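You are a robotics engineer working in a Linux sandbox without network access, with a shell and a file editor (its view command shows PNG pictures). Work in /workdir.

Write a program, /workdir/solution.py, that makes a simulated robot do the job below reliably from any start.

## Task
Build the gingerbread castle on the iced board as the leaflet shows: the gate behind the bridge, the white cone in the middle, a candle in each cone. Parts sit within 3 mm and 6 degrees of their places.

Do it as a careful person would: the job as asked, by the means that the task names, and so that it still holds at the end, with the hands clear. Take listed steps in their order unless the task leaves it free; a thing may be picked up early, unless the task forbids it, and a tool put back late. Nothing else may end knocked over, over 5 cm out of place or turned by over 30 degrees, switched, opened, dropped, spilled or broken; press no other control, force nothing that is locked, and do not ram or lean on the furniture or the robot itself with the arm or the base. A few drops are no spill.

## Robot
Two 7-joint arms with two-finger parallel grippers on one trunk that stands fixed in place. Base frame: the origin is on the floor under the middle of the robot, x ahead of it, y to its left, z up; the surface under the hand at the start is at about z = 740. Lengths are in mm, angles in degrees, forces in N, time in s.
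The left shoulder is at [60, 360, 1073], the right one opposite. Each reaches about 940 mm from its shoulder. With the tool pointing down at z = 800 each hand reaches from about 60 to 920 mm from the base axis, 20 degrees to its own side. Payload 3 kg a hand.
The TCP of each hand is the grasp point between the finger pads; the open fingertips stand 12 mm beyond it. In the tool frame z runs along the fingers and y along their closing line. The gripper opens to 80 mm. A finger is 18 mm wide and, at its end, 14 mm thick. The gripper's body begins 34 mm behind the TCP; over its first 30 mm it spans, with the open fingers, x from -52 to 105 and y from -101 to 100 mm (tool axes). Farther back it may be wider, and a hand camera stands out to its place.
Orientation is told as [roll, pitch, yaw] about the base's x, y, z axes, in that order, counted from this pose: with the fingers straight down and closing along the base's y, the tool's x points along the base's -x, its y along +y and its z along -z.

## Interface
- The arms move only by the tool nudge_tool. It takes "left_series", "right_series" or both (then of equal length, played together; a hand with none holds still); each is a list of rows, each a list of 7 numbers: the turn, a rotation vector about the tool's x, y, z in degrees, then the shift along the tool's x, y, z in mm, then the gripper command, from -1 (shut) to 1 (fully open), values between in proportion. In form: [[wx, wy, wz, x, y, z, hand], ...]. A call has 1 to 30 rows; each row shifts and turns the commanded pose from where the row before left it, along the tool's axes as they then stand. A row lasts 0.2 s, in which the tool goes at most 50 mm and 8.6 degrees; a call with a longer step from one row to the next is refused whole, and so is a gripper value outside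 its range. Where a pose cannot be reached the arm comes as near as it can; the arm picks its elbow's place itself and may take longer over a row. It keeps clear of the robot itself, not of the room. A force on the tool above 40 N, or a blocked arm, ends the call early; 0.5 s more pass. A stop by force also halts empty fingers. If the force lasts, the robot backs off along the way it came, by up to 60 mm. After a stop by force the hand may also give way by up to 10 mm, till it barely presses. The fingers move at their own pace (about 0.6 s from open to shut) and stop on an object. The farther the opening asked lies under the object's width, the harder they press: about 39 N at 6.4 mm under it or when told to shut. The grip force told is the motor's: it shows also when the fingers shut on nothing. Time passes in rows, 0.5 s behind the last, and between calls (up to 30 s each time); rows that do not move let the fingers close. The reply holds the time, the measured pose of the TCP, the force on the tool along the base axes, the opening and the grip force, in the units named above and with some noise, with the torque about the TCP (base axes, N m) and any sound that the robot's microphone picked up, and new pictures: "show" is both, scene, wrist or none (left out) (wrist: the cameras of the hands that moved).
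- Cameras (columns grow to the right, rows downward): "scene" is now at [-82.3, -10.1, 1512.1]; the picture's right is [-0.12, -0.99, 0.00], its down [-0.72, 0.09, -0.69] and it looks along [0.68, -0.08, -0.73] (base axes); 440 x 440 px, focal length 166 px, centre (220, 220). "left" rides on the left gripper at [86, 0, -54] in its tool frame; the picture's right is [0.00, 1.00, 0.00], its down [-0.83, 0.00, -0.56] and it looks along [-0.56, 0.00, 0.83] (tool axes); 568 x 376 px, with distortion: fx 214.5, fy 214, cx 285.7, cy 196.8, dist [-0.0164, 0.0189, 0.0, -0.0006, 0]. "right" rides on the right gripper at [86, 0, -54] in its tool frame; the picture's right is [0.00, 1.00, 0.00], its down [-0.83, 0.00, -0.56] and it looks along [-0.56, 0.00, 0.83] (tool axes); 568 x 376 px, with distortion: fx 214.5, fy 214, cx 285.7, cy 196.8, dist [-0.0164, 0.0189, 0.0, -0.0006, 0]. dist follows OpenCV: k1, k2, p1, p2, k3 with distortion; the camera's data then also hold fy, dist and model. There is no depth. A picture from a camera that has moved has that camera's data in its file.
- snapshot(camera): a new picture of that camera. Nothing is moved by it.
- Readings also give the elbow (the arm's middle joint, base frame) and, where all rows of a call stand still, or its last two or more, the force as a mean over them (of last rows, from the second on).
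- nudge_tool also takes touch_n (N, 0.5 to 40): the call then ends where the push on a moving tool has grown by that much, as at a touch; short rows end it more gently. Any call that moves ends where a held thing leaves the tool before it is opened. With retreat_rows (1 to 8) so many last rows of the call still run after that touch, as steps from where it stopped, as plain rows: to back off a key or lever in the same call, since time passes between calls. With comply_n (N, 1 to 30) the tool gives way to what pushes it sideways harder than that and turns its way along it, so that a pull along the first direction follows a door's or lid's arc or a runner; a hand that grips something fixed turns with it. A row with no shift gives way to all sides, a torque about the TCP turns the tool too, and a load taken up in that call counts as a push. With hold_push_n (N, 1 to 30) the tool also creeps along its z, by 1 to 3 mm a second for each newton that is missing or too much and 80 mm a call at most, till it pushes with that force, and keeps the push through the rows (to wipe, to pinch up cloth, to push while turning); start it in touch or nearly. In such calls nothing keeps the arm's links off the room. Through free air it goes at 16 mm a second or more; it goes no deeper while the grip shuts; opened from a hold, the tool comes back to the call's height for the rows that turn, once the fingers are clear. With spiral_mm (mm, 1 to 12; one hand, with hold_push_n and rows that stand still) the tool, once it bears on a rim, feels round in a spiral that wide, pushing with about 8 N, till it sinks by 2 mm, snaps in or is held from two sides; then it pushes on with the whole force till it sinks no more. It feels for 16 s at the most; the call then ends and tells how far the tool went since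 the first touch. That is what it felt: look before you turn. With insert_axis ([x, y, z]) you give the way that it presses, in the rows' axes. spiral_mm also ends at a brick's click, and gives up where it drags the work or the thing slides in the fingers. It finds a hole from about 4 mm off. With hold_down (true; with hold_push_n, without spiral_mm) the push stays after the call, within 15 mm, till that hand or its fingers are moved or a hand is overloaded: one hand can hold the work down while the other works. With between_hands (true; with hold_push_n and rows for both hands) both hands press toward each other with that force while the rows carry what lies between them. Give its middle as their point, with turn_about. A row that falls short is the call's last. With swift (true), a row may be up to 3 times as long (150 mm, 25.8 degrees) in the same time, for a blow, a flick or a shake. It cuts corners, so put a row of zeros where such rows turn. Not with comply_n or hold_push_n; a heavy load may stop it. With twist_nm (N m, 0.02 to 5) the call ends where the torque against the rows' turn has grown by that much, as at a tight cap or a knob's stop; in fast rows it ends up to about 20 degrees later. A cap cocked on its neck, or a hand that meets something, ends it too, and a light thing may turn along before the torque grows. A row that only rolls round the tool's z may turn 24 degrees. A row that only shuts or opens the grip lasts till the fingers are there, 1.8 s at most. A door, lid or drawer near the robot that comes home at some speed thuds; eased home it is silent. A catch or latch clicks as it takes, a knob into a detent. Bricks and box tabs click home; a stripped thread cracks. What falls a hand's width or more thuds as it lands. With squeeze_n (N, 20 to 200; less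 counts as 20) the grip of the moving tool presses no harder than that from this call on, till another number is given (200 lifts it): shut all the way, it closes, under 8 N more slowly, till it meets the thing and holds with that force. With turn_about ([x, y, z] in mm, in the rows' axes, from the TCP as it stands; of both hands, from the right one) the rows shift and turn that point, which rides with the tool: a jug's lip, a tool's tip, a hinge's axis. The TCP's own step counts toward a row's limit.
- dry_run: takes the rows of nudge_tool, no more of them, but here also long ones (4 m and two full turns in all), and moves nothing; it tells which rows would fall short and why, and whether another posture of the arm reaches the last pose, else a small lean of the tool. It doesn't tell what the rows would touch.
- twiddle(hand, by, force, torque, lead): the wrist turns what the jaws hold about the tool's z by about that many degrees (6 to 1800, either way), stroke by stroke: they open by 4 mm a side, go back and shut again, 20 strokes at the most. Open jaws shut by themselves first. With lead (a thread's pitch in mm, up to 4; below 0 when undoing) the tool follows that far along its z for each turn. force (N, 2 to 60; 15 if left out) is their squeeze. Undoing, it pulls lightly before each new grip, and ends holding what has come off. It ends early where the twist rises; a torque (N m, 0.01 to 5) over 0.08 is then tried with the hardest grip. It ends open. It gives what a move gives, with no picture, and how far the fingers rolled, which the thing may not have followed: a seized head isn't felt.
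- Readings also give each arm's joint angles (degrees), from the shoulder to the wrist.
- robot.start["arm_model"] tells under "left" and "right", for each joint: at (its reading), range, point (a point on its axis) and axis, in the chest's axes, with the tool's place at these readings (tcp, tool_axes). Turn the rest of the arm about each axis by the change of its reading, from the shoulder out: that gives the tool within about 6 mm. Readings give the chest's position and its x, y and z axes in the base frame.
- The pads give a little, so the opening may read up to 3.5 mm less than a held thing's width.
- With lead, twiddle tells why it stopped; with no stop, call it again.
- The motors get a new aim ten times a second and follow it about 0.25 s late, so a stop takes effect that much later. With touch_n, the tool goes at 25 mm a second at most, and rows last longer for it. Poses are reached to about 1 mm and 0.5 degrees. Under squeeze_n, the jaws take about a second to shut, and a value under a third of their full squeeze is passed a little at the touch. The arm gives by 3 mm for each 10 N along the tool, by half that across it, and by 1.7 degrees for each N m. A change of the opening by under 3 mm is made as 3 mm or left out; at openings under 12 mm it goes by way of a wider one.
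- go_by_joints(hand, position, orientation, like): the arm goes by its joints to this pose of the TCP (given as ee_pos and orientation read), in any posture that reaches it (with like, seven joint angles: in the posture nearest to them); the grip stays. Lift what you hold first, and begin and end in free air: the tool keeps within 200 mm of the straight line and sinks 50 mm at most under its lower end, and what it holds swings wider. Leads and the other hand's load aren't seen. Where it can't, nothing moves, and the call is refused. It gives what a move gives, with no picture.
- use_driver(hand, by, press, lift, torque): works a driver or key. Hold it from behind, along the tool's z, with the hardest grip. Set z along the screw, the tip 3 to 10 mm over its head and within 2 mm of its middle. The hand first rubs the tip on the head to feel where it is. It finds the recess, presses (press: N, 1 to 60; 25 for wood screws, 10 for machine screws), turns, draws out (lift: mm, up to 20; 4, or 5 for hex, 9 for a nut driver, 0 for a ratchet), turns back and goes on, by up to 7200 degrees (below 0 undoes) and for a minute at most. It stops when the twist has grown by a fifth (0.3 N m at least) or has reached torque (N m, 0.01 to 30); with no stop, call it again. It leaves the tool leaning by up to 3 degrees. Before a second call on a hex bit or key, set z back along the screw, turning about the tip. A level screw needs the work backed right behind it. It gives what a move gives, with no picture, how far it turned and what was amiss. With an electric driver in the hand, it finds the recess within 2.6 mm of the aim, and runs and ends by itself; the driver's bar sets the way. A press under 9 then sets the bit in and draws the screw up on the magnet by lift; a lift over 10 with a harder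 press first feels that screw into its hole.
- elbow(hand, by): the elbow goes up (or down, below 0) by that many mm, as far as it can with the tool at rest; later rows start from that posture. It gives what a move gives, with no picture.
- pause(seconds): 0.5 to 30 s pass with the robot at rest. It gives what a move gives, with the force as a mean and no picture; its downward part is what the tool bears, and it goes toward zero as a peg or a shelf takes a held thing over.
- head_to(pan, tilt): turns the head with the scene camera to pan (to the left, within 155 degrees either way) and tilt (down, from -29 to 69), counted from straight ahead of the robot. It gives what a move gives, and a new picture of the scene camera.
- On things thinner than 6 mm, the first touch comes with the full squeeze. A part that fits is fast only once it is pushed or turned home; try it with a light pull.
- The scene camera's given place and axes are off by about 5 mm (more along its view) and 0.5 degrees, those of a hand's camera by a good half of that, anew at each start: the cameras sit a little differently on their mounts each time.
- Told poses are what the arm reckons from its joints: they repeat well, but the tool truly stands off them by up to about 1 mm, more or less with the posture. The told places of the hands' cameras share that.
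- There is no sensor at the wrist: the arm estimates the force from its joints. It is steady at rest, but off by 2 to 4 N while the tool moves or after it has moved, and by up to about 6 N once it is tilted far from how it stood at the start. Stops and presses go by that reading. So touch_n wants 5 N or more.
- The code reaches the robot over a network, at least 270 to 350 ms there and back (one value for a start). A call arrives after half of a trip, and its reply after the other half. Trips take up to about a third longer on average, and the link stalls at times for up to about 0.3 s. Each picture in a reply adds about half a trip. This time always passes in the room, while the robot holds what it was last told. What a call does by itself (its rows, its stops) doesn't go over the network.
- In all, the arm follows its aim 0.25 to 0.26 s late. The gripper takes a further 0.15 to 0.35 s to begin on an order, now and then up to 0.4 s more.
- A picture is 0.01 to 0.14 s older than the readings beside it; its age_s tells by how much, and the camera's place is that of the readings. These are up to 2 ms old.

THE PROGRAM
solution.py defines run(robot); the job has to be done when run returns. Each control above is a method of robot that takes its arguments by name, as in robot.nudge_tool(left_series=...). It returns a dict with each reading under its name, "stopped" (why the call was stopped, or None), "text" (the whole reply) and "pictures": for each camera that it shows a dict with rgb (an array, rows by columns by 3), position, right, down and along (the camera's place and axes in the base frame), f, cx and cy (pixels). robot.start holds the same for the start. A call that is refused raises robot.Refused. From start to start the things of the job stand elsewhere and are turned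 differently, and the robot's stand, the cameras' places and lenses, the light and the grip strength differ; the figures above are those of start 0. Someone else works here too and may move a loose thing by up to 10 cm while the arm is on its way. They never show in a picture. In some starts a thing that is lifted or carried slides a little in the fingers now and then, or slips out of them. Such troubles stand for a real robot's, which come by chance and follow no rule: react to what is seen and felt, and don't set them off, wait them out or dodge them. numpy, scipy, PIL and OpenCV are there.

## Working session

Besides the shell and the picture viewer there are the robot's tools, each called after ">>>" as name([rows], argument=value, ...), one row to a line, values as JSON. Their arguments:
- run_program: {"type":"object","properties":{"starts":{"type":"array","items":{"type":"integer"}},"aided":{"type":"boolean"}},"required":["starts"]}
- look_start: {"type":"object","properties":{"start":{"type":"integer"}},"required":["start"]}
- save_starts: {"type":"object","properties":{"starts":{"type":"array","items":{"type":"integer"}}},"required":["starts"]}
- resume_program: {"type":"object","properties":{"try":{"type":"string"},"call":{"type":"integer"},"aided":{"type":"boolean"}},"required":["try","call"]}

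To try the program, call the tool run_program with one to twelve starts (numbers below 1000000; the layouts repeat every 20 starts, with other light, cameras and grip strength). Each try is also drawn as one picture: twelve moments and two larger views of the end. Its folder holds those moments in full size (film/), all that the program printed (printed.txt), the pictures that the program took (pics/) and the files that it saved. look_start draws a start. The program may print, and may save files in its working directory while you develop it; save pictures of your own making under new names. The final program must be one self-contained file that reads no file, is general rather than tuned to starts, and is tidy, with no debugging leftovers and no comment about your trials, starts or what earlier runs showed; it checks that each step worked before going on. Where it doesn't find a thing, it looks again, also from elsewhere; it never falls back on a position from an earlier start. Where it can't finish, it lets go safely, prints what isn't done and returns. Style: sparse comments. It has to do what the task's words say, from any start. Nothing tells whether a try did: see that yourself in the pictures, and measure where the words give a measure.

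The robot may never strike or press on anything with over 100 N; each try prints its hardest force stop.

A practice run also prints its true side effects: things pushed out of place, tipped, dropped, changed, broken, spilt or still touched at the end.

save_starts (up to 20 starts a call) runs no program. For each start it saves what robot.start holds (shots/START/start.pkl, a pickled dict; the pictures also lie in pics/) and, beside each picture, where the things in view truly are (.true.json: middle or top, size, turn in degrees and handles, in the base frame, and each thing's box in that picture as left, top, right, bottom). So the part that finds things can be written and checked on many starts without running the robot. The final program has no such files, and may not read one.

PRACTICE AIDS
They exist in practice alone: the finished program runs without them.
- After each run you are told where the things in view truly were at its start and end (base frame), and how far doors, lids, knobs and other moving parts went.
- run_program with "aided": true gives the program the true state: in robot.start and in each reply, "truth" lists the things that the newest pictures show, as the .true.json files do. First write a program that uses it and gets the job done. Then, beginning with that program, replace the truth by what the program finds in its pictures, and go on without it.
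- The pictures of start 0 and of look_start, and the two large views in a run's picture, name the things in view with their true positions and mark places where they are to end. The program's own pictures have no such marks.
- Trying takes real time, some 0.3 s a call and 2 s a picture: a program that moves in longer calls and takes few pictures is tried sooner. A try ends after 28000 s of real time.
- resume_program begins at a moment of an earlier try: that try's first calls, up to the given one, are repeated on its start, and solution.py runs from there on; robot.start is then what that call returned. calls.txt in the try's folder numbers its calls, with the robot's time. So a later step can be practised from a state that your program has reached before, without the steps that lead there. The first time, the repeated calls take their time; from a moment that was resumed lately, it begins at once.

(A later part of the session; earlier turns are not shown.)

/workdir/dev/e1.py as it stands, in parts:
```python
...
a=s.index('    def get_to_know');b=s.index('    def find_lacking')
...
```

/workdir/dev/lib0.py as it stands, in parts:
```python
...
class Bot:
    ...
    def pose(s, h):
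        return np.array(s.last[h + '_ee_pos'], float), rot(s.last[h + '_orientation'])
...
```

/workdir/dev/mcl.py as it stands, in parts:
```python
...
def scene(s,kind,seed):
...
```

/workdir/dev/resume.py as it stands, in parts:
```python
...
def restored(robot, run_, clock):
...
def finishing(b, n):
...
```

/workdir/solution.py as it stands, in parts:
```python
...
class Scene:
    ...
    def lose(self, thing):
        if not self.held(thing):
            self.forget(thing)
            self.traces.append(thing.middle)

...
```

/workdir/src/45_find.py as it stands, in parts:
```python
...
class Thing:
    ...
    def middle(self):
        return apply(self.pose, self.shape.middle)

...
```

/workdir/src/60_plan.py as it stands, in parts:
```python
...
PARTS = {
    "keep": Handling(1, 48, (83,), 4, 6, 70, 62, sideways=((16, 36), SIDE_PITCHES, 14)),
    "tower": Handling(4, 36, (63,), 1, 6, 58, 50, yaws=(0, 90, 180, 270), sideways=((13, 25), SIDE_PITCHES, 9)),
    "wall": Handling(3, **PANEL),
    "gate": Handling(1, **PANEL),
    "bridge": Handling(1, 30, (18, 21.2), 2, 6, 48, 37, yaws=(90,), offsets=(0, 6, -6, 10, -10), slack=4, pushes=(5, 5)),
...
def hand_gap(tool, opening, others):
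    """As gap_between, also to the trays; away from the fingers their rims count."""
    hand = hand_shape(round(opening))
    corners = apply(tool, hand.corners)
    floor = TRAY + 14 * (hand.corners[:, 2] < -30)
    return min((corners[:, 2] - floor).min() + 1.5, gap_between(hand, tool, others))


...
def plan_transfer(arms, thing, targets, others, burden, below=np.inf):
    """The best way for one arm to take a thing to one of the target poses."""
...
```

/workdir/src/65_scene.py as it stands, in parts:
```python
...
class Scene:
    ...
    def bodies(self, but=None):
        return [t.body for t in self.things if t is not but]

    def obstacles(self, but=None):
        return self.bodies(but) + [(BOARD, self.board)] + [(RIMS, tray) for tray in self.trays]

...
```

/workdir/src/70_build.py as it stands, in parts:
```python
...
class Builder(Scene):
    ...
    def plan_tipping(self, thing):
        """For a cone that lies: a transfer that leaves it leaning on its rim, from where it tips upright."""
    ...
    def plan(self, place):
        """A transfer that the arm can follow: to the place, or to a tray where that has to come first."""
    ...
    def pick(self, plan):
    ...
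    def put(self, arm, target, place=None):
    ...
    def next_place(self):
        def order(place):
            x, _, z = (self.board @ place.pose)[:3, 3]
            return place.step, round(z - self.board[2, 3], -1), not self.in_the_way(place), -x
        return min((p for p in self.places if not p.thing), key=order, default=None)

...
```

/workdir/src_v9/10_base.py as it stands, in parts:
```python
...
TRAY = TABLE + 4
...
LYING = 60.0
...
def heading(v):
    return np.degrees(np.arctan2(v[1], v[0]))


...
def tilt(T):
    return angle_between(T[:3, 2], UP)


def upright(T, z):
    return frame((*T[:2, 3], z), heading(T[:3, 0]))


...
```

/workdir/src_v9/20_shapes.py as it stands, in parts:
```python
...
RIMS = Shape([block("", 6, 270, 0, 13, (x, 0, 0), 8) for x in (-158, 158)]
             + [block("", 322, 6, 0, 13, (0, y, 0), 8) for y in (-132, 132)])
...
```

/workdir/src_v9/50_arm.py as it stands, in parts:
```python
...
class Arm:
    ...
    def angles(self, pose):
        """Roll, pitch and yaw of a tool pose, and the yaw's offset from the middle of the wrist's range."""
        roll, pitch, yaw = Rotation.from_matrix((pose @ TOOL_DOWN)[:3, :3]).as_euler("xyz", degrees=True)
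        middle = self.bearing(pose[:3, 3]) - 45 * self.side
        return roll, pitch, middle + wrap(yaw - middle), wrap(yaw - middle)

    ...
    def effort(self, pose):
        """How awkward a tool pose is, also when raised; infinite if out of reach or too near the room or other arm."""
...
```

```bash
cd /workdir; for f in dev/mcl.py dev/lc.py dev/resume.py dev/r1.py dev/data.py dev/hook.py dev/fin.py; do echo "=== $f"; cat $f; done
```

```text
=== dev/mcl.py
exec(open('/workdir/dev/mc.py').read().split("def trial")[0])
def lying(kind):
    sh=SHAPES[kind];P=frame(pitch=104 if 'cone' in kind else 90);P=shifted(P,-apply(P,sh.middle));return shifted(P,-UP*apply(P,sh.corners)[:,2].min())
def scene(s,kind,seed):
    rng=np.random.default_rng(seed);b=fresh(s);skip=rng.integers(PARTS[kind].count)
    while (p:=b.next_place()).kind!=kind or skip:
        if p.kind==kind: skip-=1
        t=b.plan_direct([t for t in b.loose if t.kind==p.kind],b.board@p.pose).thing if p.kind==kind else None
        t=t or [t for t in b.loose if t.kind==p.kind][0];t.pose=b.board@p.pose;t.place=p;p.thing=t
    ts=[t for t in b.loose if t.kind==kind];t=ts[rng.integers(len(ts))]
    for _ in range(500):
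        a=rng.uniform(0,360);P=frame((*t.pose[:2,3],TRAY),a)@frame((rng.uniform(20,90),0,0),rng.normal(0,50))@lying(kind)
        if gap_between(t.shape,P,b.bodies(t))>0:
            inside=any((abs(apply(inverse(T),apply(P,t.shape.middle))[:2])<TRAY_SIZE/2).all() for T in b.trays)
            if gap_between(t.shape,P,[(RIMS,T) for T in b.trays])<0:
                if kind=='candle': continue
                P=shifted(P,UP*7)
            t.pose=P;return b,t,p
if __name__=='__main__':
  kind=sys.argv[1]
  for seed in range(int(sys.argv[2]),int(sys.argv[3])):
    b,t,p=scene(seed%20,kind,seed);t0=time.time();O=b.obstacles(t)
    anyp=plan_transfer(b.arms,t,[t.pose],O,b.burden)
    d=plan_transfer(b.arms,t,[b.board@p.pose],O,b.burden)
    R=list(itertools.islice(b.rests(t,t.pose),200))
    up=plan_transfer(b.arms,t,R,O,b.burden)
    two=0
    if anyp.arm and not up.arm:
        beds=[frame(r[:3,3],y)@lying(kind) for r in R[::2] for y in range(0,360,45)]
        beds=[x for x in beds if gap_between(t.shape,x,b.bodies(t)+[(RIMS,T) for T in b.trays])>5]
        for x in beds:
            if plan_transfer(b.arms,Thing(kind,x),R,O,b.burden).arm and plan_transfer(b.arms,t,[x],O,b.burden).arm: two=1;break
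    print(kind,seed,'left',len([x for x in b.loose if x.kind==kind]),'pick %.0f direct %.0f up %.0f two %d  %.0fs'%(anyp.cost,d.cost,up.cost,two,time.time()-t0),flush=True)
=== dev/lc.py
exec(open('/workdir/dev/data.py').read())
import time
for run,ns in (('031_start182',(102,103,104)),('014_start69',(67,68,69))):
    vs,ds=zip(*[loadv(run,n) for n in ns]); b=builder(run,ns[0]); b.sites=[0,0]
    c=vs[0].on_level([vs[0].centre],758)[0]; t0=time.time(); print(run,b.lacking(),c)
    f,u=b.search(list(vs),c)
    for t in f: print(t.kind,t.middle,tilt(t.pose),heading(t.pose[:3,2]),b.refit(list(vs),t,RESTING,(3,2)).share,t in u)
    print('%.1fs'%(time.time()-t0))
    for t in f:
        if t.lying:
            t0=time.time();p=b.plan_tipping(t)
            print(p.cost,p.arm and (p.arm.name,p.grasp,np.array(p.arm.angles(p.pick.tool)),np.array(p.arm.angles(p.put.tool)),tilt(p.put.pose)),'%.1fs'%(time.time()-t0))
=== dev/resume.py


# ================================================================ resuming / drop experiments
import glob
def restored(robot, run_, clock):
    if 'left' not in (robot.start.get('pictures') or {}) or 'right' not in robot.start['pictures']:
        robot.start['pictures'] = pickle.load(open('/workdir/shots/0/start.pkl', 'rb'))['pictures']
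    b = Builder(robot); _LAST['r'] = robot.start
    f = [f for f in sorted(glob.glob(f'/workdir/runs/{run_}/s/*.pkl')) if float(f.split('/')[-1][:-4]) <= clock + .1][-1]
    d = pickle.load(open(f, 'rb')); b.board, b.sites, b.trays, b.traces, b.sockets = d['board'], d['sites'], d['trays'], d['traces'], d['sockets']
    b.room = Room.__new__(Room); vars(b.room).update(d['room'])
    for a, (m, bal, asked) in zip(b.arms, d['arms']): a.mount, a.balance, a.asked, a.room = m, bal, asked, b.room
    for k, P, pl in d['things']:
        t = Thing(k, P); b.things.append(t)
        if pl is not None: t.place = b.places[pl]; t.place.thing = t
    return b
DROPS = []
_pick = Builder.pick
def pick(self, plan):
    _pick(self, plan); arm = plan.arm
    if DROPS and DROPS[0][0] == plan.thing.kind and not plan.then:
        _, up, turn, side = DROPS.pop(0)
        T = shifted(arm.tool, UP * (up - 20)); arm.move(T, pace=20)
        T = shifted(T, side); T[:3, :3] = T[:3, :3] @ frame(pitch=turn)[:3, :3]; arm.move(T, pace=20)
        load, arm.load = arm.load, None; arm.set_opening(PARTS[load.kind].before); say('DROP', load.kind, arm.tool[:3, 3])
        arm.move(shifted(arm.tool, UP * 50)); arm.load = load; arm.set_opening(0)
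Builder.pick = pick
class Enough(Exception): pass
def finishing(b, n):
    put = Builder.put
    def counted(self, *a):
        put(self, *a)
        if n and not DROPS and sum(p.thing is not None for p in b.places) >= n: raise Enough
    Builder.put = counted
    try: b.build(); b.finish()
    except Enough: b.inspect(); print('enough')
    except Exception: say(traceback.format_exc()); print(traceback.format_exc()[-600:])
    print('calls', _N, 'clock', _LAST['r']['clock'])
=== dev/r1.py
def run(robot):
    b = restored(robot, '018_start142', 263)
    b.lose([t for t in b.loose if t.kind == 'tower'][0]); b.arms[1].asked = 0
    finishing(b, 5)
=== dev/data.py
import sys,glob,pickle,re,numpy as np
for f in sorted(glob.glob('/workdir/src/[0-9]*.py')): exec(compile(open(f).read(),f,'exec'))
from PIL import Image
NOM=np.eye(4);NOM[:3,:3]=np.array([[0,1,0],[-.8272,0,-.562],[-.562,0,.8272]]).T;NOM[:3,3]=[86,0,-54]
KIND={'big gingerbread tower':'keep','grooved gingerbread tower':'tower','gingerbread gate panel':'gate','gingerbread window panel':'wall','chocolate bridge':'bridge','pink wafer cone':'pink cone','white wafer cone':'white cone','birthday candle':'candle','iced cake board':'board'}
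def toolof(r,h):
    a=r[h+'_orientation'];return frame(r[h+'_ee_pos'],a[2],a[1],a[0])@TOOL_DOWN
def truthof(L):
    T={}
    for l in L:
        for t in l[2].get('truth',[]): T[(t['name'],tuple(t['centre']))]=t
    out=[]
    for t in T.values():
        k=KIND[t['name']];P=frame([*t['centre'][:2],t['foot_top_z'][0]],t['yaw'])
        if k=='board': P=at_height(P,758)@frame([0,22,0])
        out.append((k,P))
    return out
def shape(k): return BOARD if k=='board' else SHAPES[k]
PAL={'green':(0,120,0),'icing':(0,110,0),'blue':(0,80,255),'crust':(255,60,0),'wafer':(220,200,0),'pink':(255,0,200),'cocoa':(0,200,200),'white':(90,90,90),'window':(0,0,255)}
def classpic(v): return np.clip(sum(v.maps[k][...,None]*np.array(c) for k,c in PAL.items()),0,255).astype(np.uint8)
def montage(ims,cols,out='/workdir/dev/a.png',sc=1,rot=True):
    ims=[cv2.resize(np.ascontiguousarray(i[::-1,::-1] if rot else i).astype(np.uint8),None,fx=sc,fy=sc,interpolation=cv2.INTER_CUBIC) for i in ims]
    h=max(i.shape[0] for i in ims);w=max(i.shape[1] for i in ims);W=np.zeros((h*-(-len(ims)//cols),w*cols,3),np.uint8)
    for k,i in enumerate(ims): W[k//cols*h:k//cols*h+i.shape[0],k%cols*w:k%cols*w+i.shape[1]]=i
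    Image.fromarray(W).save(out)
def loadrun(d): return pickle.load(open(f'/workdir/runs/{d}/log.pkl','rb'))
def viewof(l,mount=NOM,bal=NEUTRAL):
    n,c,r,last=l;tool=toolof(last,c);return View(r['pictures'][c],tool@mount,bal,tool,last[c+'_opening'])
def greenbal(vs):
    x=np.vstack([v.rgb[v.maps['icing']>.9] for v in vs]);return np.median(chroma(x),axis=1)-GREEN,np.median(x.mean(1))
np.set_printoptions(precision=2,suppress=True,linewidth=200)
def draw(v,items,S=3):
    im=cv2.resize(v.rgb.astype(np.uint8),None,fx=S,fy=S,interpolation=cv2.INTER_CUBIC)
    for i,(sh,P) in enumerate(items):
        p,n,c,s=outline(v,sh,P,v.hand+[o for j,o in enumerate(items) if j!=i]);px=v.project(p);g,cl=find_edges(v,px,n,c,2)
        for q,gg,cc in zip(px,g,cl): cv2.circle(im,tuple(((q+.5)*S-.5).round().astype(int)),1,(0,255,255) if cc>.3 and abs(gg)<.7 else (255,255,0) if cc>.3 else (255,0,255),-1)
    return im
def calibrate(L,h,T,sel=('cal',)):
    vs=[viewof(l) for l in L if l[1]==h and l[0] in sel];bal=greenbal(vs)
    for v in vs:v.set_balance(bal)
    B=[P for k,P in T if k=='board'][0]
    f=Fit(vs,[(BOARD,B)],(20,20,.3,.05,.05,5),[],reaches=(10,10,6,4,2.5,2,2),lens_sigma=(4,4,6,.7,.7,.7))
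    return f,bal,vs,B
def sub(f,a,b):
    f='/workdir/src/'+f if '/' not in f else f
    s=open(f).read();assert s.count(a)==1,(f,a,s.count(a));open(f,'w').write(s.replace(a,b))
def loadv(run,n):
    d=pickle.load(open(glob.glob(f'/workdir/runs/{run}*/v/{n:03d}.pkl')[0],'rb'))
    return View(d['pic'],d['tool']@d['mount'],d['bal'],d['tool'],d['opening']),d
def itemsof(d): return [(SHAPES[k],P) for k,P,_,_ in d['things']]+[(BOARD,d['board'])]
class _R:
    class Refused(Exception): pass
def mkbuilder(start):
    r=_R();r.start=pickle.load(open(f'/workdir/shots/{start%20}/start.pkl','rb'));b=Builder(r);b.find_board();return b
def builder(run,n):
    v,d=loadv(run,n);b=mkbuilder(int(glob.glob(f'/workdir/runs/{run}*')[0].split('start')[-1]));b.board=d['board'];b.trays=d.get('trays',[]);b.sockets=d.get('sockets',[])
    for k,P,pl,_ in d['things']:
        t=Thing(k,P);b.things.append(t)
        if pl is not None: t.place=b.places[pl];t.place.thing=t
    return b
=== dev/hook.py


# ================================================================ development logging
import resource, pickle, time, os, traceback
np.set_printoptions(precision=1, suppress=True, linewidth=200)
_LOG = open('log.txt', 'w'); _N = [0, 0]; _B = []; _LAST = {}
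def say(*a): print(*a, file=_LOG, flush=True)
def _truth(kind, at):
    names = {'keep': 'big ginger', 'tower': 'grooved', 'panel': 'panel', 'bridge': 'bridge', 'pink cone': 'pink', 'white cone': 'white', 'candle': 'candle', 'board': 'board'}
    ts = [t for t in _LAST.get('truth') or [] if names[kind] in t['name']]
    if not ts: return ''
    t = min(ts, key=lambda t: np.linalg.norm(np.array(t['centre']) - at))
    return 'T(d%s yaw%g tilt%g)' % (np.array(t['centre']) - at, t['yaw'], t['tilt'])
_send = Arm.send
class _Spy:
    def __init__(s, r): s._r = r; s.n = 0
    def __getattr__(s, k):
        f = getattr(s._r, k)
        if k in ('start', 'Refused'): return f
        def g(**a):
            s.n += 1; r = f(**a); _LAST['raw'] = r; return r
        return g
def send(self, rows, **o):
    try: r = _send(self, rows, **o); _N[0] += 1
    except Trouble:
        r = _LAST['raw']; say('    SLIP call', self.robot.n, self.tool[:3, 3], np.array(self.angles(self.tool)[:3]), 't=%.0f' % r['clock'], r['stopped'], [l for l in r['text'].split('\n') if 'sound' in l.lower()]); raise
    if r.get('truth') and o.get('show'): _LAST['truth'] = r['truth']
    _LAST['r'] = r
    extra = [l for l in r['text'].split('\n') if any(w in l.lower() for w in ('sound', 'hear', 'short', 'reach', 'thud'))]
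    if r['stopped'] or extra: say('    stop', self.name, str(r['stopped']).split('; the commanded')[0].replace('the force on the tool changed by as much as was asked','touch'), extra, r[self.name + '_ft_force'], 't=%.0f' % r['clock'], self.tool[:3, 3], 'open', self.opening)
    return r
Arm.send = send
_look = Arm.look
def look(self):
    v = _look(self); _N[1] += 1; b = _B[0]; r = _LAST['r']
    os.makedirs('v', exist_ok=True)
    pickle.dump(dict(pic=r['pictures'][self.name], arm=self.name, tool=self.tool, mount=self.mount, bal=self.balance, opening=self.opening, board=b.board, truth=r.get('truth'), trays=b.trays, sockets=b.sockets,
                     things=[(t.kind, t.pose, b.places.index(t.place) if t.place else None, t is self.load) for t in b.things], clock=r['clock']), open('v/%03d.pkl' % _N[1], 'wb'))
    say('  look', _N[1], self.name, self.tool[:3, 3], np.array(self.angles(self.tool)[:3]), 'open %.1f t=%.0f' % (self.opening, r['clock']), 'elb', np.array(r[self.name + '_elbow']).round())
    return v
Arm.look = look
_fit = Fit.__init__; _QUIET = [0]
def fit(self, views, bodies, *a, **k):
    _fit(self, views, bodies, *a, **k); shape = bodies[0][0]
    if not _QUIET[0]:
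        kind = 'board' if shape is BOARD else [n for n, s in SHAPES.items() if s is shape][0].replace('wall', 'panel').replace('gate', 'panel')
        at = apply(self.pose, shape.middle + ((0, 0, -6) if kind == 'board' else 0))
        say('      fit', kind, self.shift, 'q%.2f n%d' % (self.share, self.extent), 'sd', self.doubt, _truth(kind, at), *(['lens', untwist(self.lens)] if k.get('lens_sigma') else []))
Fit.__init__ = fit
_search = Builder.search
def search(self, *a, **k):
    _QUIET[0] += 1; t = time.process_time()
    try: r = _search(self, *a, **k)
    finally: _QUIET[0] -= 1
    say('  search %.1fs' % (time.process_time() - t), [(t.kind, *map(int, t.pose[:3, 3]), int(heading(t.pose[:, 0])), int(tilt(t.pose))) for t in r[0]], 'unsure', [t.kind for t in r[1]])
    return r
Builder.search = search
_review = Builder.review
def review(self, *a, **k):
    _QUIET[0] += 1
    try: r = _review(self, *a, **k)
    finally: _QUIET[0] -= 1
    if r: say('  GONE', [(t.kind, t.pose[:3, 3]) for t in r])
    return r
Builder.review = review
_plan = Builder.plan
def save(b):
    os.makedirs('s', exist_ok=True)
    pickle.dump(dict(board=b.board, room=vars(b.room), sites=b.sites, trays=b.trays, traces=b.traces, arms=[(a.mount, a.balance, a.asked) for a in b.arms],
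        things=[(t.kind, t.pose, b.places.index(t.place) if t.place else None) for t in b.things], sockets=b.sockets), open('s/%07.1f.pkl' % _LAST['r']['clock'], 'wb'))
_move = Arm.move
def move(self, *path, **k):
    _move(self, *path, **k)
    if k.get('pace') == 5: say('    near err', (self.tool - path[-1])[:3, 3], untwist(inverse(path[-1]) @ self.tool)[3:])
Arm.move = move
def plan(self, place):
    t = time.process_time(); save(self); p = _plan(self, place); d = p.place
    say('PLAN', self.places.index(place), place.kind, p.arm.name, 'direct' if d else 'RAISE %s g%d %s' % (p.then.place is not None, p.then.grasp, np.array(p.then.arm.angles(p.then.pick.tool))) if p.then else 'RELAY', 'cost %.1f' % p.cost, 'grasp', p.grasp, np.array(p.arm.angles(p.pick.tool)[1:3]), np.array(p.arm.angles(p.put.tool)[1:3]), 'short %.1f' % p.put.short, '%.1fs' % (time.process_time() - t))
    return p
Builder.plan = plan
_feel = Arm.feel
def feel(self, *path, **k):
    r = _feel(self, *path, **k); say('    feel', r, 'err', (self.tool - path[-1])[:3, 3], untwist(inverse(path[-1]) @ self.tool)[3:], 'F', _LAST['r'][self.name + '_ft_force']); return r
Arm.feel = feel
_fl = Builder.follow_load
def fl(self, arm, view):
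    h = arm.hold; _QUIET[0] += 1
    try: _fl(self, arm, view)
    finally: _QUIET[0] -= 1
    if h is not arm.hold: say('    SLID', arm.load.kind, untwist(inverse(h) @ arm.hold))
    Fit([view], [arm.load.body], HELD, self.obstacles(arm.load), (3, 2))
Builder.follow_load = fl
_vf = Builder.verify
def vf(self, thing, views, marks):
    P, pl = thing.pose, thing.place; _QUIET[0] += 1
    try: r = _vf(self, thing, views, marks)
    finally: _QUIET[0] -= 1
    if not thing.place: say('  ASKEW', self.places.index(pl), thing.kind, untwist(inverse(P) @ thing.pose), _truth(thing.kind.replace('wall', 'panel').replace('gate', 'panel'), apply(P, thing.shape.middle)))
    return r
Builder.verify = vf
_sp = Builder.search_places
def sp(self, views):
    n = len(self.things); _QUIET[0] += 1
    try: _sp(self, views)
    finally: _QUIET[0] -= 1
    for t in self.things[n:]: say('  ADOPT', t.kind, t.pose[:3, 3], t.place is not None)
Builder.search_places = sp
_tr = Trouble.__init__
def tr(self, *a): say('TROUBLE', *a, 'call', _B[0].robot.n); _tr(self, *a)
Trouble.__init__ = tr
_init = Builder.__init__
def init(self, robot): _init(self, _Spy(robot)); _B.append(self)
Builder.__init__ = init
_run = run
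def run(robot):
    try: _run(robot)
    except Exception: say(traceback.format_exc()); print(traceback.format_exc()[-600:])
    print('calls', _N, 'clock', _LAST['r']['clock'], 'cpu %.0f' % time.process_time(), 'MB', resource.getrusage(resource.RUSAGE_SELF).ru_maxrss // 1024)
=== dev/fin.py
# crops of the last inspection looks: fin.py PREFIX [first last]
exec(open('/workdir/dev/data.py').read())
runs=sorted(x.split('/')[-1] for x in glob.glob(f'/workdir/runs/{sys.argv[1]}*'))
if len(sys.argv)>2: runs=runs[int(sys.argv[2]):int(sys.argv[3])]
ims=[]
for run in runs:
    n=max(int(f[-7:-4]) for f in glob.glob(f'/workdir/runs/{run}/v/*.pkl'))
    for k in (n-2,n-1):
        v,d=loadv(run,k);c=v.project(apply(d['board'],[(0,-15,60)]))[0].astype(int)
        im=np.pad(v.rgb,((150,150),(150,150),(0,0)))[c[1]+150-95:c[1]+150+95,c[0]+150-105:c[0]+150+105]
        im=cv2.resize(np.ascontiguousarray(im[::-1,::-1]).astype(np.uint8),None,fx=1.6,fy=1.6,interpolation=cv2.INTER_CUBIC)
        cv2.putText(im,run[-3:],(4,16),0,.55,(255,255,0),2);ims.append(im)
montage(ims,4,rot=False)
```

```bash
cd /workdir && cat dev/mc.py && cat > dev/mct.py <<'EOF'
exec(open('/workdir/dev/mcl.py').read().split("if __name__")[0])
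for seed in range(int(sys.argv[1]),int(sys.argv[2])):
    kind='white cone' if seed%5==4 else 'pink cone'
    b,t,p=scene(seed%20,kind,seed);t0=time.time();O=b.obstacles(t)
    anyp=plan_transfer(b.arms,t,[t.pose],O,b.burden)
    q=b.plan_tipping(t)
    print(seed,kind,'left',len([x for x in b.loose if 'cone' in x.kind]),t.middle.round(),'hd %.0f tilt %.0f'%(heading(t.pose[:3,2]),tilt(t.pose)),'pick %.0f tip %.0f'%(anyp.cost,q.cost),
      q.arm and (q.arm.name,q.grasp,np.array(q.arm.angles(q.pick.tool)[:3]).round(),np.array(q.arm.angles(q.put.tool)[:3]).round(),round(tilt(q.put.pose))),'%.0fs'%(time.time()-t0),flush=True)
EOF
timeout 550 python3 dev/mct.py 0 16
```

```text
# planner feasibility when the part that is next has been moved
exec(open('/workdir/dev/plansim.py').read().split("def sim")[0])
Arm.move=lambda *a,**k:None;Arm.can_follow=lambda *a:True;Builder.make_way=lambda *a:None
def fresh(s):
    L=layout(s);b=mkbuilder(s);b.board=[P for k,P in L if k=='board'][0];K=[P for k,P in L if k=='keep'][0]
    pan=[(k,P) for k,P in L if k in('wall','gate')];pan0=[t.pose for t in ref if t.kind in('wall','gate')]
    R0=frame(np.mean([p[:3,3] for p in pan0],0),-95);R=frame(np.mean([p[:3,3] for k,p in pan],0),heading(pan[0][1][:,0]))
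    b.things=[Thing(k,P) for k,P in pan]+[Thing(t.kind,(R@inverse(R0) if t.kind=='candle' else K@inverse(K0))@t.pose) for t in ref if t.kind not in('wall','gate')]
    b.trays=[at_height(K@frame(yaw=90)@frame((-112,0,0)),TABLE),at_height(R@frame(yaw=90)@frame((-32,0,0)),TABLE)]
    b.sockets=[(t.kind,t.pose) for t in b.things if PARTS[t.kind].socket]
    return b
def trial(s,kind,seed,mingap=6):
    rng=np.random.default_rng(seed);b=fresh(s);skip=rng.integers(PARTS[kind].count)
    while (p:=b.next_place()).kind!=kind or skip:
        if p.kind==kind: skip-=1
        ts=[t for t in b.loose if t.kind==p.kind];t=ts[rng.integers(len(ts))];t.pose=b.board@p.pose;t.place=p;p.thing=t
    ts=[t for t in b.loose if t.kind==kind];t=ts[rng.integers(len(ts))]
    for _ in range(200):
        a=rng.uniform(0,7);P=shifted(t.pose,rng.uniform(50,100)*np.array([np.cos(a),np.sin(a),0]))
        if gap_between(t.shape,P,b.bodies(t)+[(RIMS,b.trays[0])])>mingap and (abs(apply(inverse(b.trays[0]),P[:3,3])[:2])<TRAY_SIZE/2).all(): break
    else: return 'nospot'
    t.pose=P;out=[];at=apply(inverse(b.trays[0]),P[:3,3])[:2].round();g=gap_between(t.shape,P,b.bodies(t),60);t0=time.time()
    try:
        for _ in range(9):
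            if t.place: break
            place=b.next_place();p=b.plan(place);p.thing.pose=p.put.pose
            if p.place: p.thing.place=place;place.thing=p.thing
            out.append(('' if p.place else '*')+p.thing.kind[0]+p.arm.name[0].upper()+'%.0f'%p.cost+('h' if PARTS[p.thing.kind].grasps[p.grasp][2,3]>20 and PARTS[p.thing.kind].grasps[0][2,3]<20 else ''))
        else: out.append('FAIL loop')
    except Trouble as e: out.append('FAIL')
    return '%s gap%.0f %s %.0fs'%(at,g,' '.join(out),time.time()-t0)
if __name__=='__main__':
    kind=sys.argv[1]
    for seed in range(int(sys.argv[2]),int(sys.argv[3])): print(kind,seed,trial(seed%20,kind,seed),flush=True)
0 pink cone left 2 [508. 342. 764.] hd 102 tilt 104 pick inf tip inf None 1s
1 pink cone left 4 [557. 256. 757.] hd -83 tilt 104 pick 24 tip 48 ('right', 2, array([  0., -28.,  97.]), array([  0.,  44., 173.]), 32) 1s
2 pink cone left 2 [476. 441. 757.] hd -15 tilt 104 pick inf tip inf None 1s
3 pink cone left 2 [449. 379. 757.] hd 57 tilt 104 pick inf tip inf None 0s
4 white cone left 1 [628. 231. 757.] hd 63 tilt 104 pick 25 tip 45 ('left', 2, array([   0.,  -28., -117.]), array([  0.,  44., -63.]), 32) 0s
5 pink cone left 3 [578. 205. 757.] hd -48 tilt 104 pick inf tip inf None 3s
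6 pink cone left 4 [450. 416. 764.] hd 117 tilt 104 pick inf tip inf None 0s
7 pink cone left 2 [493. 279. 757.] hd -82 tilt 104 pick 25 tip 48 ('right', 2, array([  0., -28.,  98.]), array([  0.,  44., 240.]), 32) 1s
8 pink cone left 3 [480. 367. 757.] hd -22 tilt 104 pick 27 tip inf None 6s
9 white cone left 1 [544. 252. 757.] hd -130 tilt 104 pick 25 tip 46 ('left', 2, array([  0., -28.,  50.]), array([  0.,  44., -57.]), 32) 1s
10 pink cone left 2 [535. 488. 757.] hd 88 tilt 104 pick inf tip inf None 0s
11 pink cone left 5 [376. 292. 764.] hd 154 tilt 104 pick inf tip inf None 1s
12 pink cone left 3 [468. 398. 757.] hd 17 tilt 104 pick inf tip inf None 2s
13 pink cone left 2 [584. 385. 764.] hd 119 tilt 104 pick 33 tip 49 ('left', 2, array([ 16., -27., -65.]), array([  0.,  44., -62.]), 32) 0s
14 white cone left 1 [635.  82. 757.] hd -140 tilt 104 pick 25 tip 45 ('right', 2, array([  0., -28.,  40.]), array([  0.,  44., 118.]), 32) 1s
15 pink cone left 2 [525. 276. 757.] hd -113 tilt 104 pick inf tip inf None 4s
```

```bash
cd /workdir && cat > dev/mct.py <<'EOF'
exec(open('/workdir/dev/mcl.py').read().split("if __name__")[0])
for seed in range(int(sys.argv[1]),int(sys.argv[2])):
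    kind='white cone' if seed%5==4 else 'pink cone'
    b,t,p=scene(seed%20,kind,seed);t0=time.time();out=[];head='%d %s %s hd %.0f'%(seed,kind,t.middle.round(),heading(t.pose[:3,2]))
    try:
        for _ in range(14):
            if t.place: break
            place=b.next_place();p=b.plan(place);ly=p.thing.lying;p.thing.pose=upright(p.put.pose,TRAY) if 15<tilt(p.put.pose)<LYING else p.put.pose
            if p.place: p.thing.place=place;place.thing=p.thing
            out.append(('' if p.place else 'TIP' if ly else '*')+p.thing.kind[0]+p.arm.name[0].upper()+'%.0f'%p.cost+('g%d'%p.grasp if ly else ''))
        else: out.append('FAIL loop')
    except Trouble as e: out.append('FAIL pick=%.0f'%plan_transfer(b.arms,t,[t.pose],b.obstacles(t),b.burden).cost)
    print(head,' '.join(out),'%.0fs'%(time.time()-t0),flush=True)
EOF
(timeout 550 python3 dev/mct.py 0 15 > /tmp/a.txt &  timeout 550 python3 dev/mct.py 15 30 > /tmp/b.txt; wait); cat /tmp/a.txt /tmp/b.txt
```

```text
0 pink cone [508. 342. 764.] hd 102 FAIL pick=inf 1s
1 pink cone [557. 256. 757.] hd -83 pR0 pL4 TIPpR48g2 pL0 2s
2 pink cone [476. 441. 757.] hd -15 FAIL pick=inf 2s
3 pink cone [449. 379. 757.] hd 57 FAIL pick=inf 0s
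4 white cone [628. 231. 757.] hd 63 TIPwL45g2 wL0 1s
5 pink cone [578. 205. 757.] hd -48 pR2 *wR0 TIPpR51g2 pL0 5s
6 pink cone [450. 416. 764.] hd 117 pL0 pL5 FAIL pick=inf 1s
7 pink cone [493. 279. 757.] hd -82 TIPpR48g2 pL0 1s
8 pink cone [480. 367. 757.] hd -22 pL0 *wL0 FAIL pick=27 14s
9 white cone [544. 252. 757.] hd -130 TIPwL46g2 wL0 1s
10 pink cone [535. 488. 757.] hd 88 FAIL pick=inf 0s
11 pink cone [376. 292. 764.] hd 154 pL0 pR0 pL0 FAIL pick=inf 3s
12 pink cone [468. 398. 757.] hd 17 pL0 *wL0 TIPpL47g2 pL0 4s
13 pink cone [584. 385. 764.] hd 119 TIPpL49g2 pL2 0s
14 white cone [635.  82. 757.] hd -140 TIPwR45g2 wR0 1s
15 pink cone [525. 276. 757.] hd -113 *wL0 TIPpL47g2 pL0 5s
16 pink cone [393. 364. 764.] hd -153 pL2 TIPpL48g2 pL0 1s
17 pink cone [691. 346. 764.] hd -5 pL8 TIPpL49g2 pL2 1s
18 pink cone [474. 255. 764.] hd -157 TIPpL45g2 pL0 1s
19 white cone [503. 432. 757.] hd 172 TIPwL45g2 wL0 1s
20 pink cone [483. 327. 764.] hd -178 TIPpL46g2 pL2 1s
21 pink cone [391. 141. 764.] hd -58 pR4 pL4 TIPpR49g2 pL0 2s
22 pink cone [508. 393. 764.] hd 41 TIPpL49g2 pL2 1s
23 pink cone [508. 105. 764.] hd 115 pR0 pL0 pL2 TIPpL46g2 pR0 2s
24 white cone [552. 292. 757.] hd 61 TIPwL45g2 wL0 1s
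25 pink cone [519. 248. 757.] hd 53 pL4 *wL0 FAIL pick=inf 4s
26 pink cone [405. 398. 757.] hd 163 FAIL pick=inf 1s
27 pink cone [497. 170. 757.] hd 59 pL0 pR0 pL2 TIPpL45g2 pR0 2s
28 pink cone [493. 232. 757.] hd -68 pL2 *wL0 TIPpR49g2 pL0 4s
29 white cone [569. 298. 757.] hd 10 TIPwL47g2 wL0 1s
```

```bash
cd /workdir && cat > dev/mct2.py <<'EOF'
exec(open('/workdir/dev/mcl.py').read().split("if __name__")[0])
for seed in map(int,sys.argv[1:]):
    kind='white cone' if seed%5==4 else 'pink cone'
    b,t,p=scene(seed%20,kind,seed);part=PARTS[kind]
    print(seed,t.middle.round(),heading(t.pose[:3,2]),[(x.kind[0],(x.middle-t.middle)[:2].round().tolist()) for x in b.loose if x is not t and 'cone' in x.kind])
    for k,g in enumerate(part.side_grasps):
        turn=min(part.turns,key=lambda T:(t.pose@T@g)[2,2]);T=t.pose@turn@g
        print('  g',k,'lean %.0f'%(180-tilt(T)),'z %.0f'%T[2,3],'eff',[round(a.effort(T),1) for a in b.arms],'turn',[round(a.angles(T)[3]) for a in b.arms],'gap floor %.1f rims %.1f things %.1f'%(hand_gap(T,part.before,[]),hand_gap(T,part.before,[(RIMS,x) for x in b.trays]),hand_gap(T,part.before,b.bodies(t))))
EOF
python3 dev/mct2.py 0 2 3 6 10 11 25 26 8
```

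```text
0 [508. 342. 764.] 102.3682228126453 [('w', [72.0, -116.0])]
  g 0 lean 39 z 773 eff [inf, inf] turn [-180, -29] gap floor -5.7 rims -5.7 things -5.7
  g 1 lean 39 z 773 eff [inf, inf] turn [0, 151] gap floor 12.0 rims 5.7 things 12.0
  g 2 lean 28 z 773 eff [inf, inf] turn [-180, -29] gap floor 12.0 rims 7.0 things 12.0
  g 3 lean 28 z 773 eff [inf, inf] turn [0, 151] gap floor 12.0 rims 7.0 things 12.0
2 [476. 441. 757.] -14.616557502908384 [('w', [92.0, -167.0])]
  g 0 lean 39 z 766 eff [inf, inf] turn [57, -161] gap floor -12.7 rims -12.7 things -12.7
  g 1 lean 39 z 766 eff [inf, inf] turn [-123, 19] gap floor 9.2 rims -0.0 things 9.2
  g 2 lean 28 z 766 eff [inf, inf] turn [57, -161] gap floor 7.4 rims -0.0 things 7.4
  g 3 lean 28 z 766 eff [inf, inf] turn [-123, 19] gap floor 10.5 rims -0.0 things 10.5
3 [449. 379. 757.] 56.8633020681994 [('w', [72.0, -162.0])]
  g 0 lean 39 z 766 eff [inf, inf] turn [130, -80] gap floor -12.7 rims -12.7 things -12.7
  g 1 lean 39 z 766 eff [inf, inf] turn [-50, 100] gap floor 9.2 rims 0.5 things 9.2
  g 2 lean 28 z 766 eff [inf, inf] turn [130, -80] gap floor 7.4 rims 1.9 things 7.4
  g 3 lean 28 z 766 eff [inf, inf] turn [-50, 100] gap floor 10.5 rims 1.9 things 10.5
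6 [450. 416. 764.] 116.67926006388143 [('p', [-48.0, -43.0]), ('w', [31.0, -128.0]), ('p', [-42.0, -133.0])]
  g 0 lean 39 z 773 eff [inf, inf] turn [-171, -25] gap floor -5.7 rims -5.7 things -5.7
  g 1 lean 39 z 773 eff [inf, inf] turn [9, 155] gap floor 12.0 rims 5.0 things 8.3
  g 2 lean 28 z 773 eff [inf, inf] turn [-171, -25] gap floor 12.0 rims 6.1 things 7.0
  g 3 lean 28 z 773 eff [inf, inf] turn [9, 155] gap floor 12.0 rims 6.1 things 7.0
10 [535. 488. 757.] 88.1142444482125 [('w', [38.0, -176.0])]
  g 0 lean 39 z 766 eff [inf, inf] turn [163, -61] gap floor -12.7 rims -12.7 things -12.7
  g 1 lean 39 z 766 eff [inf, inf] turn [-17, 119] gap floor 9.2 rims 8.1 things 9.2
  g 2 lean 28 z 766 eff [inf, inf] turn [163, -61] gap floor 7.4 rims 7.4 things 7.4
  g 3 lean 28 z 766 eff [inf, inf] turn [-17, 119] gap floor 10.5 rims 7.7 things 10.5
11 [376. 292. 764.] 154.224676639058 [('p', [135.0, 3.0]), ('w', [139.0, -87.0]), ('p', [143.0, -178.0]), ('p', [66.0, -90.0])]
  g 0 lean 39 z 773 eff [inf, inf] turn [-134, 32] gap floor -5.7 rims -5.7 things -5.7
  g 1 lean 39 z 773 eff [inf, inf] turn [46, -148] gap floor 12.0 rims 5.2 things 12.0
  g 2 lean 28 z 773 eff [inf, inf] turn [-134, 32] gap floor 12.0 rims 5.7 things 12.0
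  g 3 lean 28 z 773 eff [inf, inf] turn [46, -148] gap floor 12.0 rims 5.7 things 12.0
25 [519. 248. 757.] 52.8961704969463 [('p', [39.0, 9.0]), ('w', [51.0, -81.0])]
  g 0 lean 39 z 766 eff [inf, inf] turn [135, -67] gap floor -12.7 rims -12.7 things -12.7
  g 1 lean 39 z 766 eff [inf, inf] turn [-45, 113] gap floor 9.2 rims 9.1 things -8.2
  g 2 lean 28 z 766 eff [inf, inf] turn [135, -67] gap floor 7.4 rims 7.4 things -1.4
  g 3 lean 28 z 766 eff [inf, inf] turn [-45, 113] gap floor 10.5 rims 10.5 things -1.4
26 [405. 398. 757.] 162.5229239389203 [('w', [76.0, -110.0])]
  g 0 lean 39 z 766 eff [inf, inf] turn [-127, 22] gap floor -12.7 rims -12.7 things -12.7
  g 1 lean 39 z 766 eff [inf, inf] turn [53, -158] gap floor 9.2 rims -0.4 things 9.2
  g 2 lean 28 z 766 eff [inf, inf] turn [-127, 22] gap floor 7.4 rims -0.0 things 7.4
  g 3 lean 28 z 766 eff [inf, inf] turn [53, -158] gap floor 10.5 rims -0.0 things 10.5
8 [480. 367. 757.] -22.161192962267293 [('w', [32.0, -86.0]), ('p', [-42.0, -87.0])]
  g 0 lean 39 z 766 eff [inf, inf] turn [52, -159] gap floor -12.7 rims -12.7 things -12.7
  g 1 lean 39 z 766 eff [inf, np.float64(22.8)] turn [-128, 21] gap floor 9.2 rims 5.8 things 7.0
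  g 2 lean 28 z 766 eff [inf, inf] turn [52, -159] gap floor 7.4 rims 5.4 things 6.1
  g 3 lean 28 z 766 eff [inf, np.float64(11.8)] turn [-128, 21] gap floor 10.5 rims 5.4 things 6.1
```

```bash
cd /workdir && grep -n -B6 -A6 "SLIP" runs/031_start182/log.txt | cut -c1-220 | tail -40; sed -n 376,384p runs/031_start182/calls.txt | cut -c1-200; ls runs/031_start182/s | tail -4
```

```text
376 808.4 s nudge_tool
377 809.9 s nudge_tool
378 811.9 s nudge_tool
379 812.9 s nudge_tool
380 814.3 s go_by_joints
381 816.9 s nudge_tool
382 818.0 s nudge_tool
383 821.6 s nudge_tool
384 822.6 s nudge_tool
00661.1.pkl
00705.3.pkl
00752.0.pkl
00795.0.pkl
```

```bash
cd /workdir && grep -n -B14 -A10 "TROUBLE" runs/031_start182/log.txt | cut -c1-200 | sed -n 26,75p
```

```text
--
216-      fit board [-0.  -0.1  0.6 -0.   0.   0. ] q0.65 n796 sd [0.1 0.1 0.1 0.1 0.1 0. ] 
217-    feel False err [ 0.1 -0.2 -0.3] [0.3 0.  0.3] F [0.5, -1.8, 0.1]
218-    near err [0.2 0.3 0.4] [-0.1  0.  -0.3]
219-    feel False err [-0.  -0.6 -0.6] [-0.1  0.   0.2] F [-0.1, -2.2, 1.5]
220-  look 69 right [608.6 -23.1 855.7] [ 0.2  0.3 85.5] open 15.0 t=554 elb [ 275. -252. 1294.]
221-      fit board [ 0.  -0.1  0.4 -0.   0.   0.1] q0.62 n702 sd [0.1 0.1 0.1 0.  0.1 0. ] 
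222-  look 70 right [613.5 -57.9 978.3] [-0.2  0.  28.7] open 80.0 t=560 elb [ 221. -273. 1343.]
223-  look 71 right [672.5 -62.6 987.2] [-0.3  9.7 93.6] open 80.0 t=564 elb [ 266. -260. 1306.]
224-  look 72 right [642.9  -7.2 987.3] [ -0.6  10.2 -36.4] open 80.0 t=572 elb [ 263. -249. 1303.]
225-      fit board [-0.1 -0.2  0.6  0.  -0.  -0. ] q0.65 n2631 sd [0.1 0.1 0.1 0.1 0.1 0. ] 
226-PLAN 9 bridge left direct cost 17.0 grasp 20 [-20.   -2.5] [-20.   -4.3] short 3.6 0.8s
227-  look 73 left [645.3 270.1 821.8] [  0.1 -19.8  -2.5] open 47.0 t=584 elb [ 275.  304. 1313.]
228-      fit bridge [0. 0. 0. 0. 0. 0.] q0.00 n90 sd [0.5 0.5 0.5 0.  0.  0.7] 
229-      fit bridge [0. 0. 0. 0. 0. 0.] q0.00 n90 sd [3.  3.  0.6 0.  0.  1.5] 
230:TROUBLE the bridge is not where it was call 266
231-  look 74 left [540.5 287.5 953. ] [-0.1 -5.1 -8.6] open 80.0 t=590 elb [ 129.  352. 1392.]
232-  look 75 left [642.4 278.8 959.1] [  0.   19.9 -68.7] open 80.0 t=595 elb [ 237.  305. 1342.]
233-  look 76 left [618.5 237.3 955.4] [ 0.2 10.1 51.5] open 80.0 t=601 elb [ 213.  310. 1357.]
234-  search 1.0s [('bridge', 620, 215, 743, 84, 0)] unsure []
235-PLAN 9 bridge left direct cost 16.6 grasp 20 [-20.   -5.5] [-20.   -4.3] short 3.6 1.4s
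236-  look 77 left [621.4 215.7 821.9] [  0.2 -20.   -5.4] open 47.8 t=610 elb [ 263.  283. 1317.]
237-      fit bridge [ 0.2  0.2 -0.1 -0.   0.   0.1] q0.69 n89 sd [0.2 0.4 0.3 0.  0.  0.5] 
238-      fit bridge [ 0.2  0.7 -0.5 -0.   0.  -0. ] q0.74 n89 sd [0.1 0.5 0.4 0.  0.  0.5] 
239-    feel False err [ 0.3 -0.5 -0.6] [0.4 0.  0.3] F [1.8, 0.3, -0.2]
240-  look 78 left [621.2 214.7 761.5] [ -0.3 -20.   -5.7] open 47.8 t=615 elb [ 300.  276. 1278.]
--
314-    feel False err [-0.7  0.3 -0.1] [-0.2 -0.1  0.1] F [1.4, -1.2, 0.6]
315-    near err [ 0.9  0.2 -0.1] [-0.2 -0.1  0.1]
316-    feel False err [ 0.1 -0.5  1.5] [ 0.1  0.5 -0.4] F [0.4, 0.1, 2.8]
317-  look 99 left [613.   39.1 919. ] [  0.    0.4 -78.7] open 44.3 t=795 elb [ 243.  253. 1322.]
318-      fit board [-0.3 -0.2  0.5  0.1  0.1  0.1] q0.69 n908 sd [0.1 0.1 0.1 0.1 0.1 0.1] 
319-PLAN 11 pink cone left direct cost 1.4 grasp 0 [  0. -45.] [  0.1 -79.1] short 0.0 0.2s
320-  look 100 left [499.2 367.5 825.2] [ -0.1  -0.2 -44.7] open 44.3 t=802 elb [ 204.  341. 1365.]
321-      fit pink cone [ 0.5  0.1  0.3 -0.   0.   0. ] q0.64 n131 sd [0.3 0.1 0.4 0.  0.  0. ] 
322-      fit pink cone [ 0.8  0.1  0.  -0.  -0.   0. ] q0.65 n131 sd [0.4 0.1 0.5 0.  0.  0. ] 
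323-    feel False err [ 0.4 -0.1  0.4] [ 0.1 -0.2  0.1] F [0.5, -0.5, 1.1]
324-  look 101 left [499.6 367.  762.9] [  0.   -0.2 -45.2] open 44.3 t=806 elb [ 259.  335. 1331.]
325-      fit pink cone [ 0.   0.1  0.2 -0.   0.   0. ] q0.59 n107 sd [0.3 0.1 0.3 0.  0.  0. ] 
326-      fit pink cone [-0.1  0.1  0.3 -0.  -0.   0. ] q0.60 n107 sd [0.4 0.1 0.4 0.  0.  0. ] 
327-    stop left stopped in row 5 (left hand): the held thing left the tool ['heard: thud'] [1.1, -1.0, -1.4] t=812 [499.  367.4 916.1] open 14.6
328:TROUBLE the left arm was stopped: stopped in row 5 (left hand): the held thing left the tool; the commanded pose is now the measured one call 379
329-  look 102 left [393.8 365.7 953. ] [ 0.  -4.8  0.9] open 80.0 t=818 elb [ -25.  356. 1388.]
330-  look 103 left [493.8 374.6 959.8] [  0.2  19.8 -58.8] open 80.0 t=823 elb [ 121.  356. 1394.]
331-  look 104 left [478.4 330.5 955. ] [ 0.1  9.7 61. ] open 80.0 t=828 elb [  90.  358. 1398.]
332-  search 0.1s [] unsure []
333-  look 105 right [556.7 -75.3 952.5] [ 0.1 -4.8 29.7] open 80.0 t=838 elb [ 186. -297. 1368.]
334-  look 106 right [648.9 -32.6 959.4] [-0.1 20.1 89.5] open 80.0 t=843 elb [ 279. -239. 1283.]
335-  look 107 right [611.6  -3.4 955. ] [  0.   10.2 -30.5] open 80.0 t=849 elb [ 251. -247. 1313.]
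336-  search 0.3s [] unsure []
```

```bash
cd /workdir && cat > dev/r4.py <<'EOF'
def run(robot):
    b = restored(robot, '031_start182', 796)
    b.lose(min(b.loose, key=lambda t: np.linalg.norm(t.pose[:2, 3] - (499, 367)))); b.arms[1].asked = 0
    finishing(b, 15)
EOF
cat src/[0-9]*.py dev/hook.py dev/resume.py dev/r4.py > solution.py
```

```text
(no output)
```

>>> resume_program(try="031_start182", call=379, aided=true)

```text
start 182: the program ran to its end; ended at 928 s after 56 calls; force stops 0; side effects: none; picture: runs/032_start182/film.png
truly, at the start (base frame, mm): iced cake board middle [648.0, -26.0, 749.0], turned -94.0 degrees; big gingerbread tower middle [725.0, 267.0, 800.0], turned -93.0 degrees; grooved gingerbread tower middle [729.0, 357.0, 790.0], turned -93.0 degrees; grooved gingerbread tower middle [720.0, 177.0, 790.0], turned -93.0 degrees; grooved gingerbread tower middle [649.0, 360.0, 790.0], turned -3.0 degrees; grooved gingerbread tower middle [641.0, 180.0, 790.0], turned 87.0 degrees; gingerbread gate panel middle [663.0, -311.0, 777.0], turned -90.0 degrees; gingerbread window panel middle [721.0, -310.0, 777.0], turned -90.0 degrees; gingerbread window panel middle [605.0, -311.0, 777.0], turned -90.0 degrees; gingerbread window panel middle [547.0, -312.0, 777.0], turned -90.0 degrees; pink wafer cone middle [572.0, 364.0, 769.0], turned -93.0 degrees; birthday candle middle [481.0, -232.0, 772.0], turned -90.0 degrees; pink wafer cone middle [564.0, 184.0, 769.0], turned -93.0 degrees; birthday candle middle [481.0, -272.0, 772.0], turned -90.0 degrees; pink wafer cone middle [499.0, 367.0, 769.0], turned -93.0 degrees; birthday candle middle [481.0, -312.0, 772.0], turned -90.0 degrees
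truly, at the end (base frame, mm): iced cake board middle [648.0, -26.0, 749.0], turned -94.0 degrees; big gingerbread tower middle [670.0, -28.0, 808.0], turned -94.0 degrees; grooved gingerbread tower middle [737.0, 30.0, 798.0], turned 175.0 degrees; grooved gingerbread tower middle [613.0, 39.0, 798.0], turned -94.0 degrees; grooved gingerbread tower middle [604.0, -85.0, 798.0], turned -4.0 degrees; grooved gingerbread tower middle [728.0, -94.0, 798.0], turned 86.0 degrees; gingerbread gate panel middle [609.0, -23.0, 791.0], turned -95.0 degrees; gingerbread window panel middle [666.0, -89.0, 791.0], turned 176.0 degrees; gingerbread window panel middle [675.0, 35.0, 791.0], turned 176.0 degrees; gingerbread window panel middle [733.0, -32.0, 791.0], turned -94.0 degrees; pink wafer cone middle [613.0, 39.0, 862.0], turned -111.0 degrees; birthday candle middle [481.0, -232.0, 772.0], turned -90.0 degrees; pink wafer cone middle [736.0, 30.0, 862.0], turned -97.0 degrees; birthday candle middle [481.0, -272.0, 772.0], turned -90.0 degrees; pink wafer cone middle [604.0, -85.0, 862.0], turned -123.0 degrees; birthday candle middle [481.0, -312.0, 772.0], turned -90.0 degrees
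enough
calls [51, 16] clock 927.9
```

```bash
cd /workdir && grep -v "fit \|near err" runs/032_start182/log.txt | cut -c1-220
```

```text
  look 1 left [393.8 366.  953.3] [ 0.2 -5.   1.1] open 80.0 t=818 elb [ -26.  356. 1388.]
  look 2 left [494.1 373.4 958.8] [ -0.1  19.9 -58.9] open 80.0 t=823 elb [ 122.  356. 1394.]
  look 3 left [477.7 330.8 955.6] [ 0.  10.2 60.8] open 80.0 t=829 elb [  90.  359. 1398.]
  search 0.4s [('pink cone', 499, 366, 744, 0, 0)] unsure []
PLAN 11 pink cone left direct cost 1.2 grasp 0 [ -0. -45.] [  0.1 -79.1] short 0.0 0.2s
  look 4 left [500.7 366.9 824.9] [  0.1   0.1 -45.2] open 45.0 t=836 elb [ 205.  364. 1365.]
    feel False err [ 0.1 -0.3  0.8] [-0.1  0.1  0.3] F [2.1, -1.0, 1.0]
  look 5 left [500.2 366.3 762.8] [  0.1   0.1 -45.2] open 45.0 t=841 elb [ 259.  366. 1332.]
  look 6 left [603.4 -84.2 944.1] [  0.    0.2 -78.8] open 30.6 t=853 elb [ 254.  209. 1288.]
    feel False err [ 0.4 -0.6  0.4] [0.  0.1 0.3] F [-0.2, -0.8, -1.1]
  look 7 left [604.9 -84.8 876.7] [  0.    0.2 -79.3] open 30.6 t=858 elb [ 270.  198. 1263.]
    feel False err [ 0.4 -0.1  0.7] [-0.1  0.1 -0.2] F [-0.1, -1.9, -0.1]
    feel False err [ 0.3 -0.4  2. ] [-0.  -0.4 -0.2] F [0.8, 0.1, 2.1]
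  look 8 left [604.2 -84.9 918.2] [  0.   -0.3 -78.8] open 43.5 t=868 elb [ 261.  206. 1279.]
PLAN 14 white cone left direct cost 0.0 grasp 0 [ -0. -60.] [  0.  -78.9] short 0.0 0.2s
  look 9 left [567.7 274.2 825.1] [  0.1   0.1 -60.1] open 43.5 t=876 elb [ 240.  315. 1342.]
    feel False err [0.  0.1 0.2] [-0.1  0.1  0.1] F [1.1, -1.6, 0.2]
  look 10 left [568.1 274.3 762.5] [  0.1   0.1 -60.1] open 43.5 t=881 elb [ 281.  307. 1307.]
  look 11 left [669.  -27.7 942.5] [ -0.1   0.  -79.1] open 30.7 t=890 elb [ 282.  224. 1270.]
    feel False err [-0.4 -0.5  0.1] [ 0.2 -0.1 -0.3] F [-0.9, -0.9, 0.8]
  look 12 left [670.3 -27.3 895.7] [ -0.2   0.  -78.6] open 30.6 t=896 elb [ 293.  218. 1253.]
    feel False err [-0.   0.4  0.6] [-0.3 -0.2  0.3] F [0.5, -0.4, 0.2]
    feel False err [0.7 0.  1.4] [-0.  -0.1  0.3] F [1.0, -0.8, 3.0]
  look 13 left [671.2 -27.1 938.8] [  0.    0.  -79.1] open 43.5 t=907 elb [ 284.  224. 1268.]
  look 14 right [613.5 -57.9 978.7] [-0.1 -0.1 28.3] open 80.0 t=918 elb [ 229. -288. 1343.]
  look 15 right [673.1 -61.  987. ] [ 0.3 10.1 93.5] open 80.0 t=922 elb [ 280. -278. 1300.]
  look 16 right [642.8  -7.  987.6] [  0.3  10.  -36.2] open 80.0 t=928 elb [ 264. -255. 1305.]
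```

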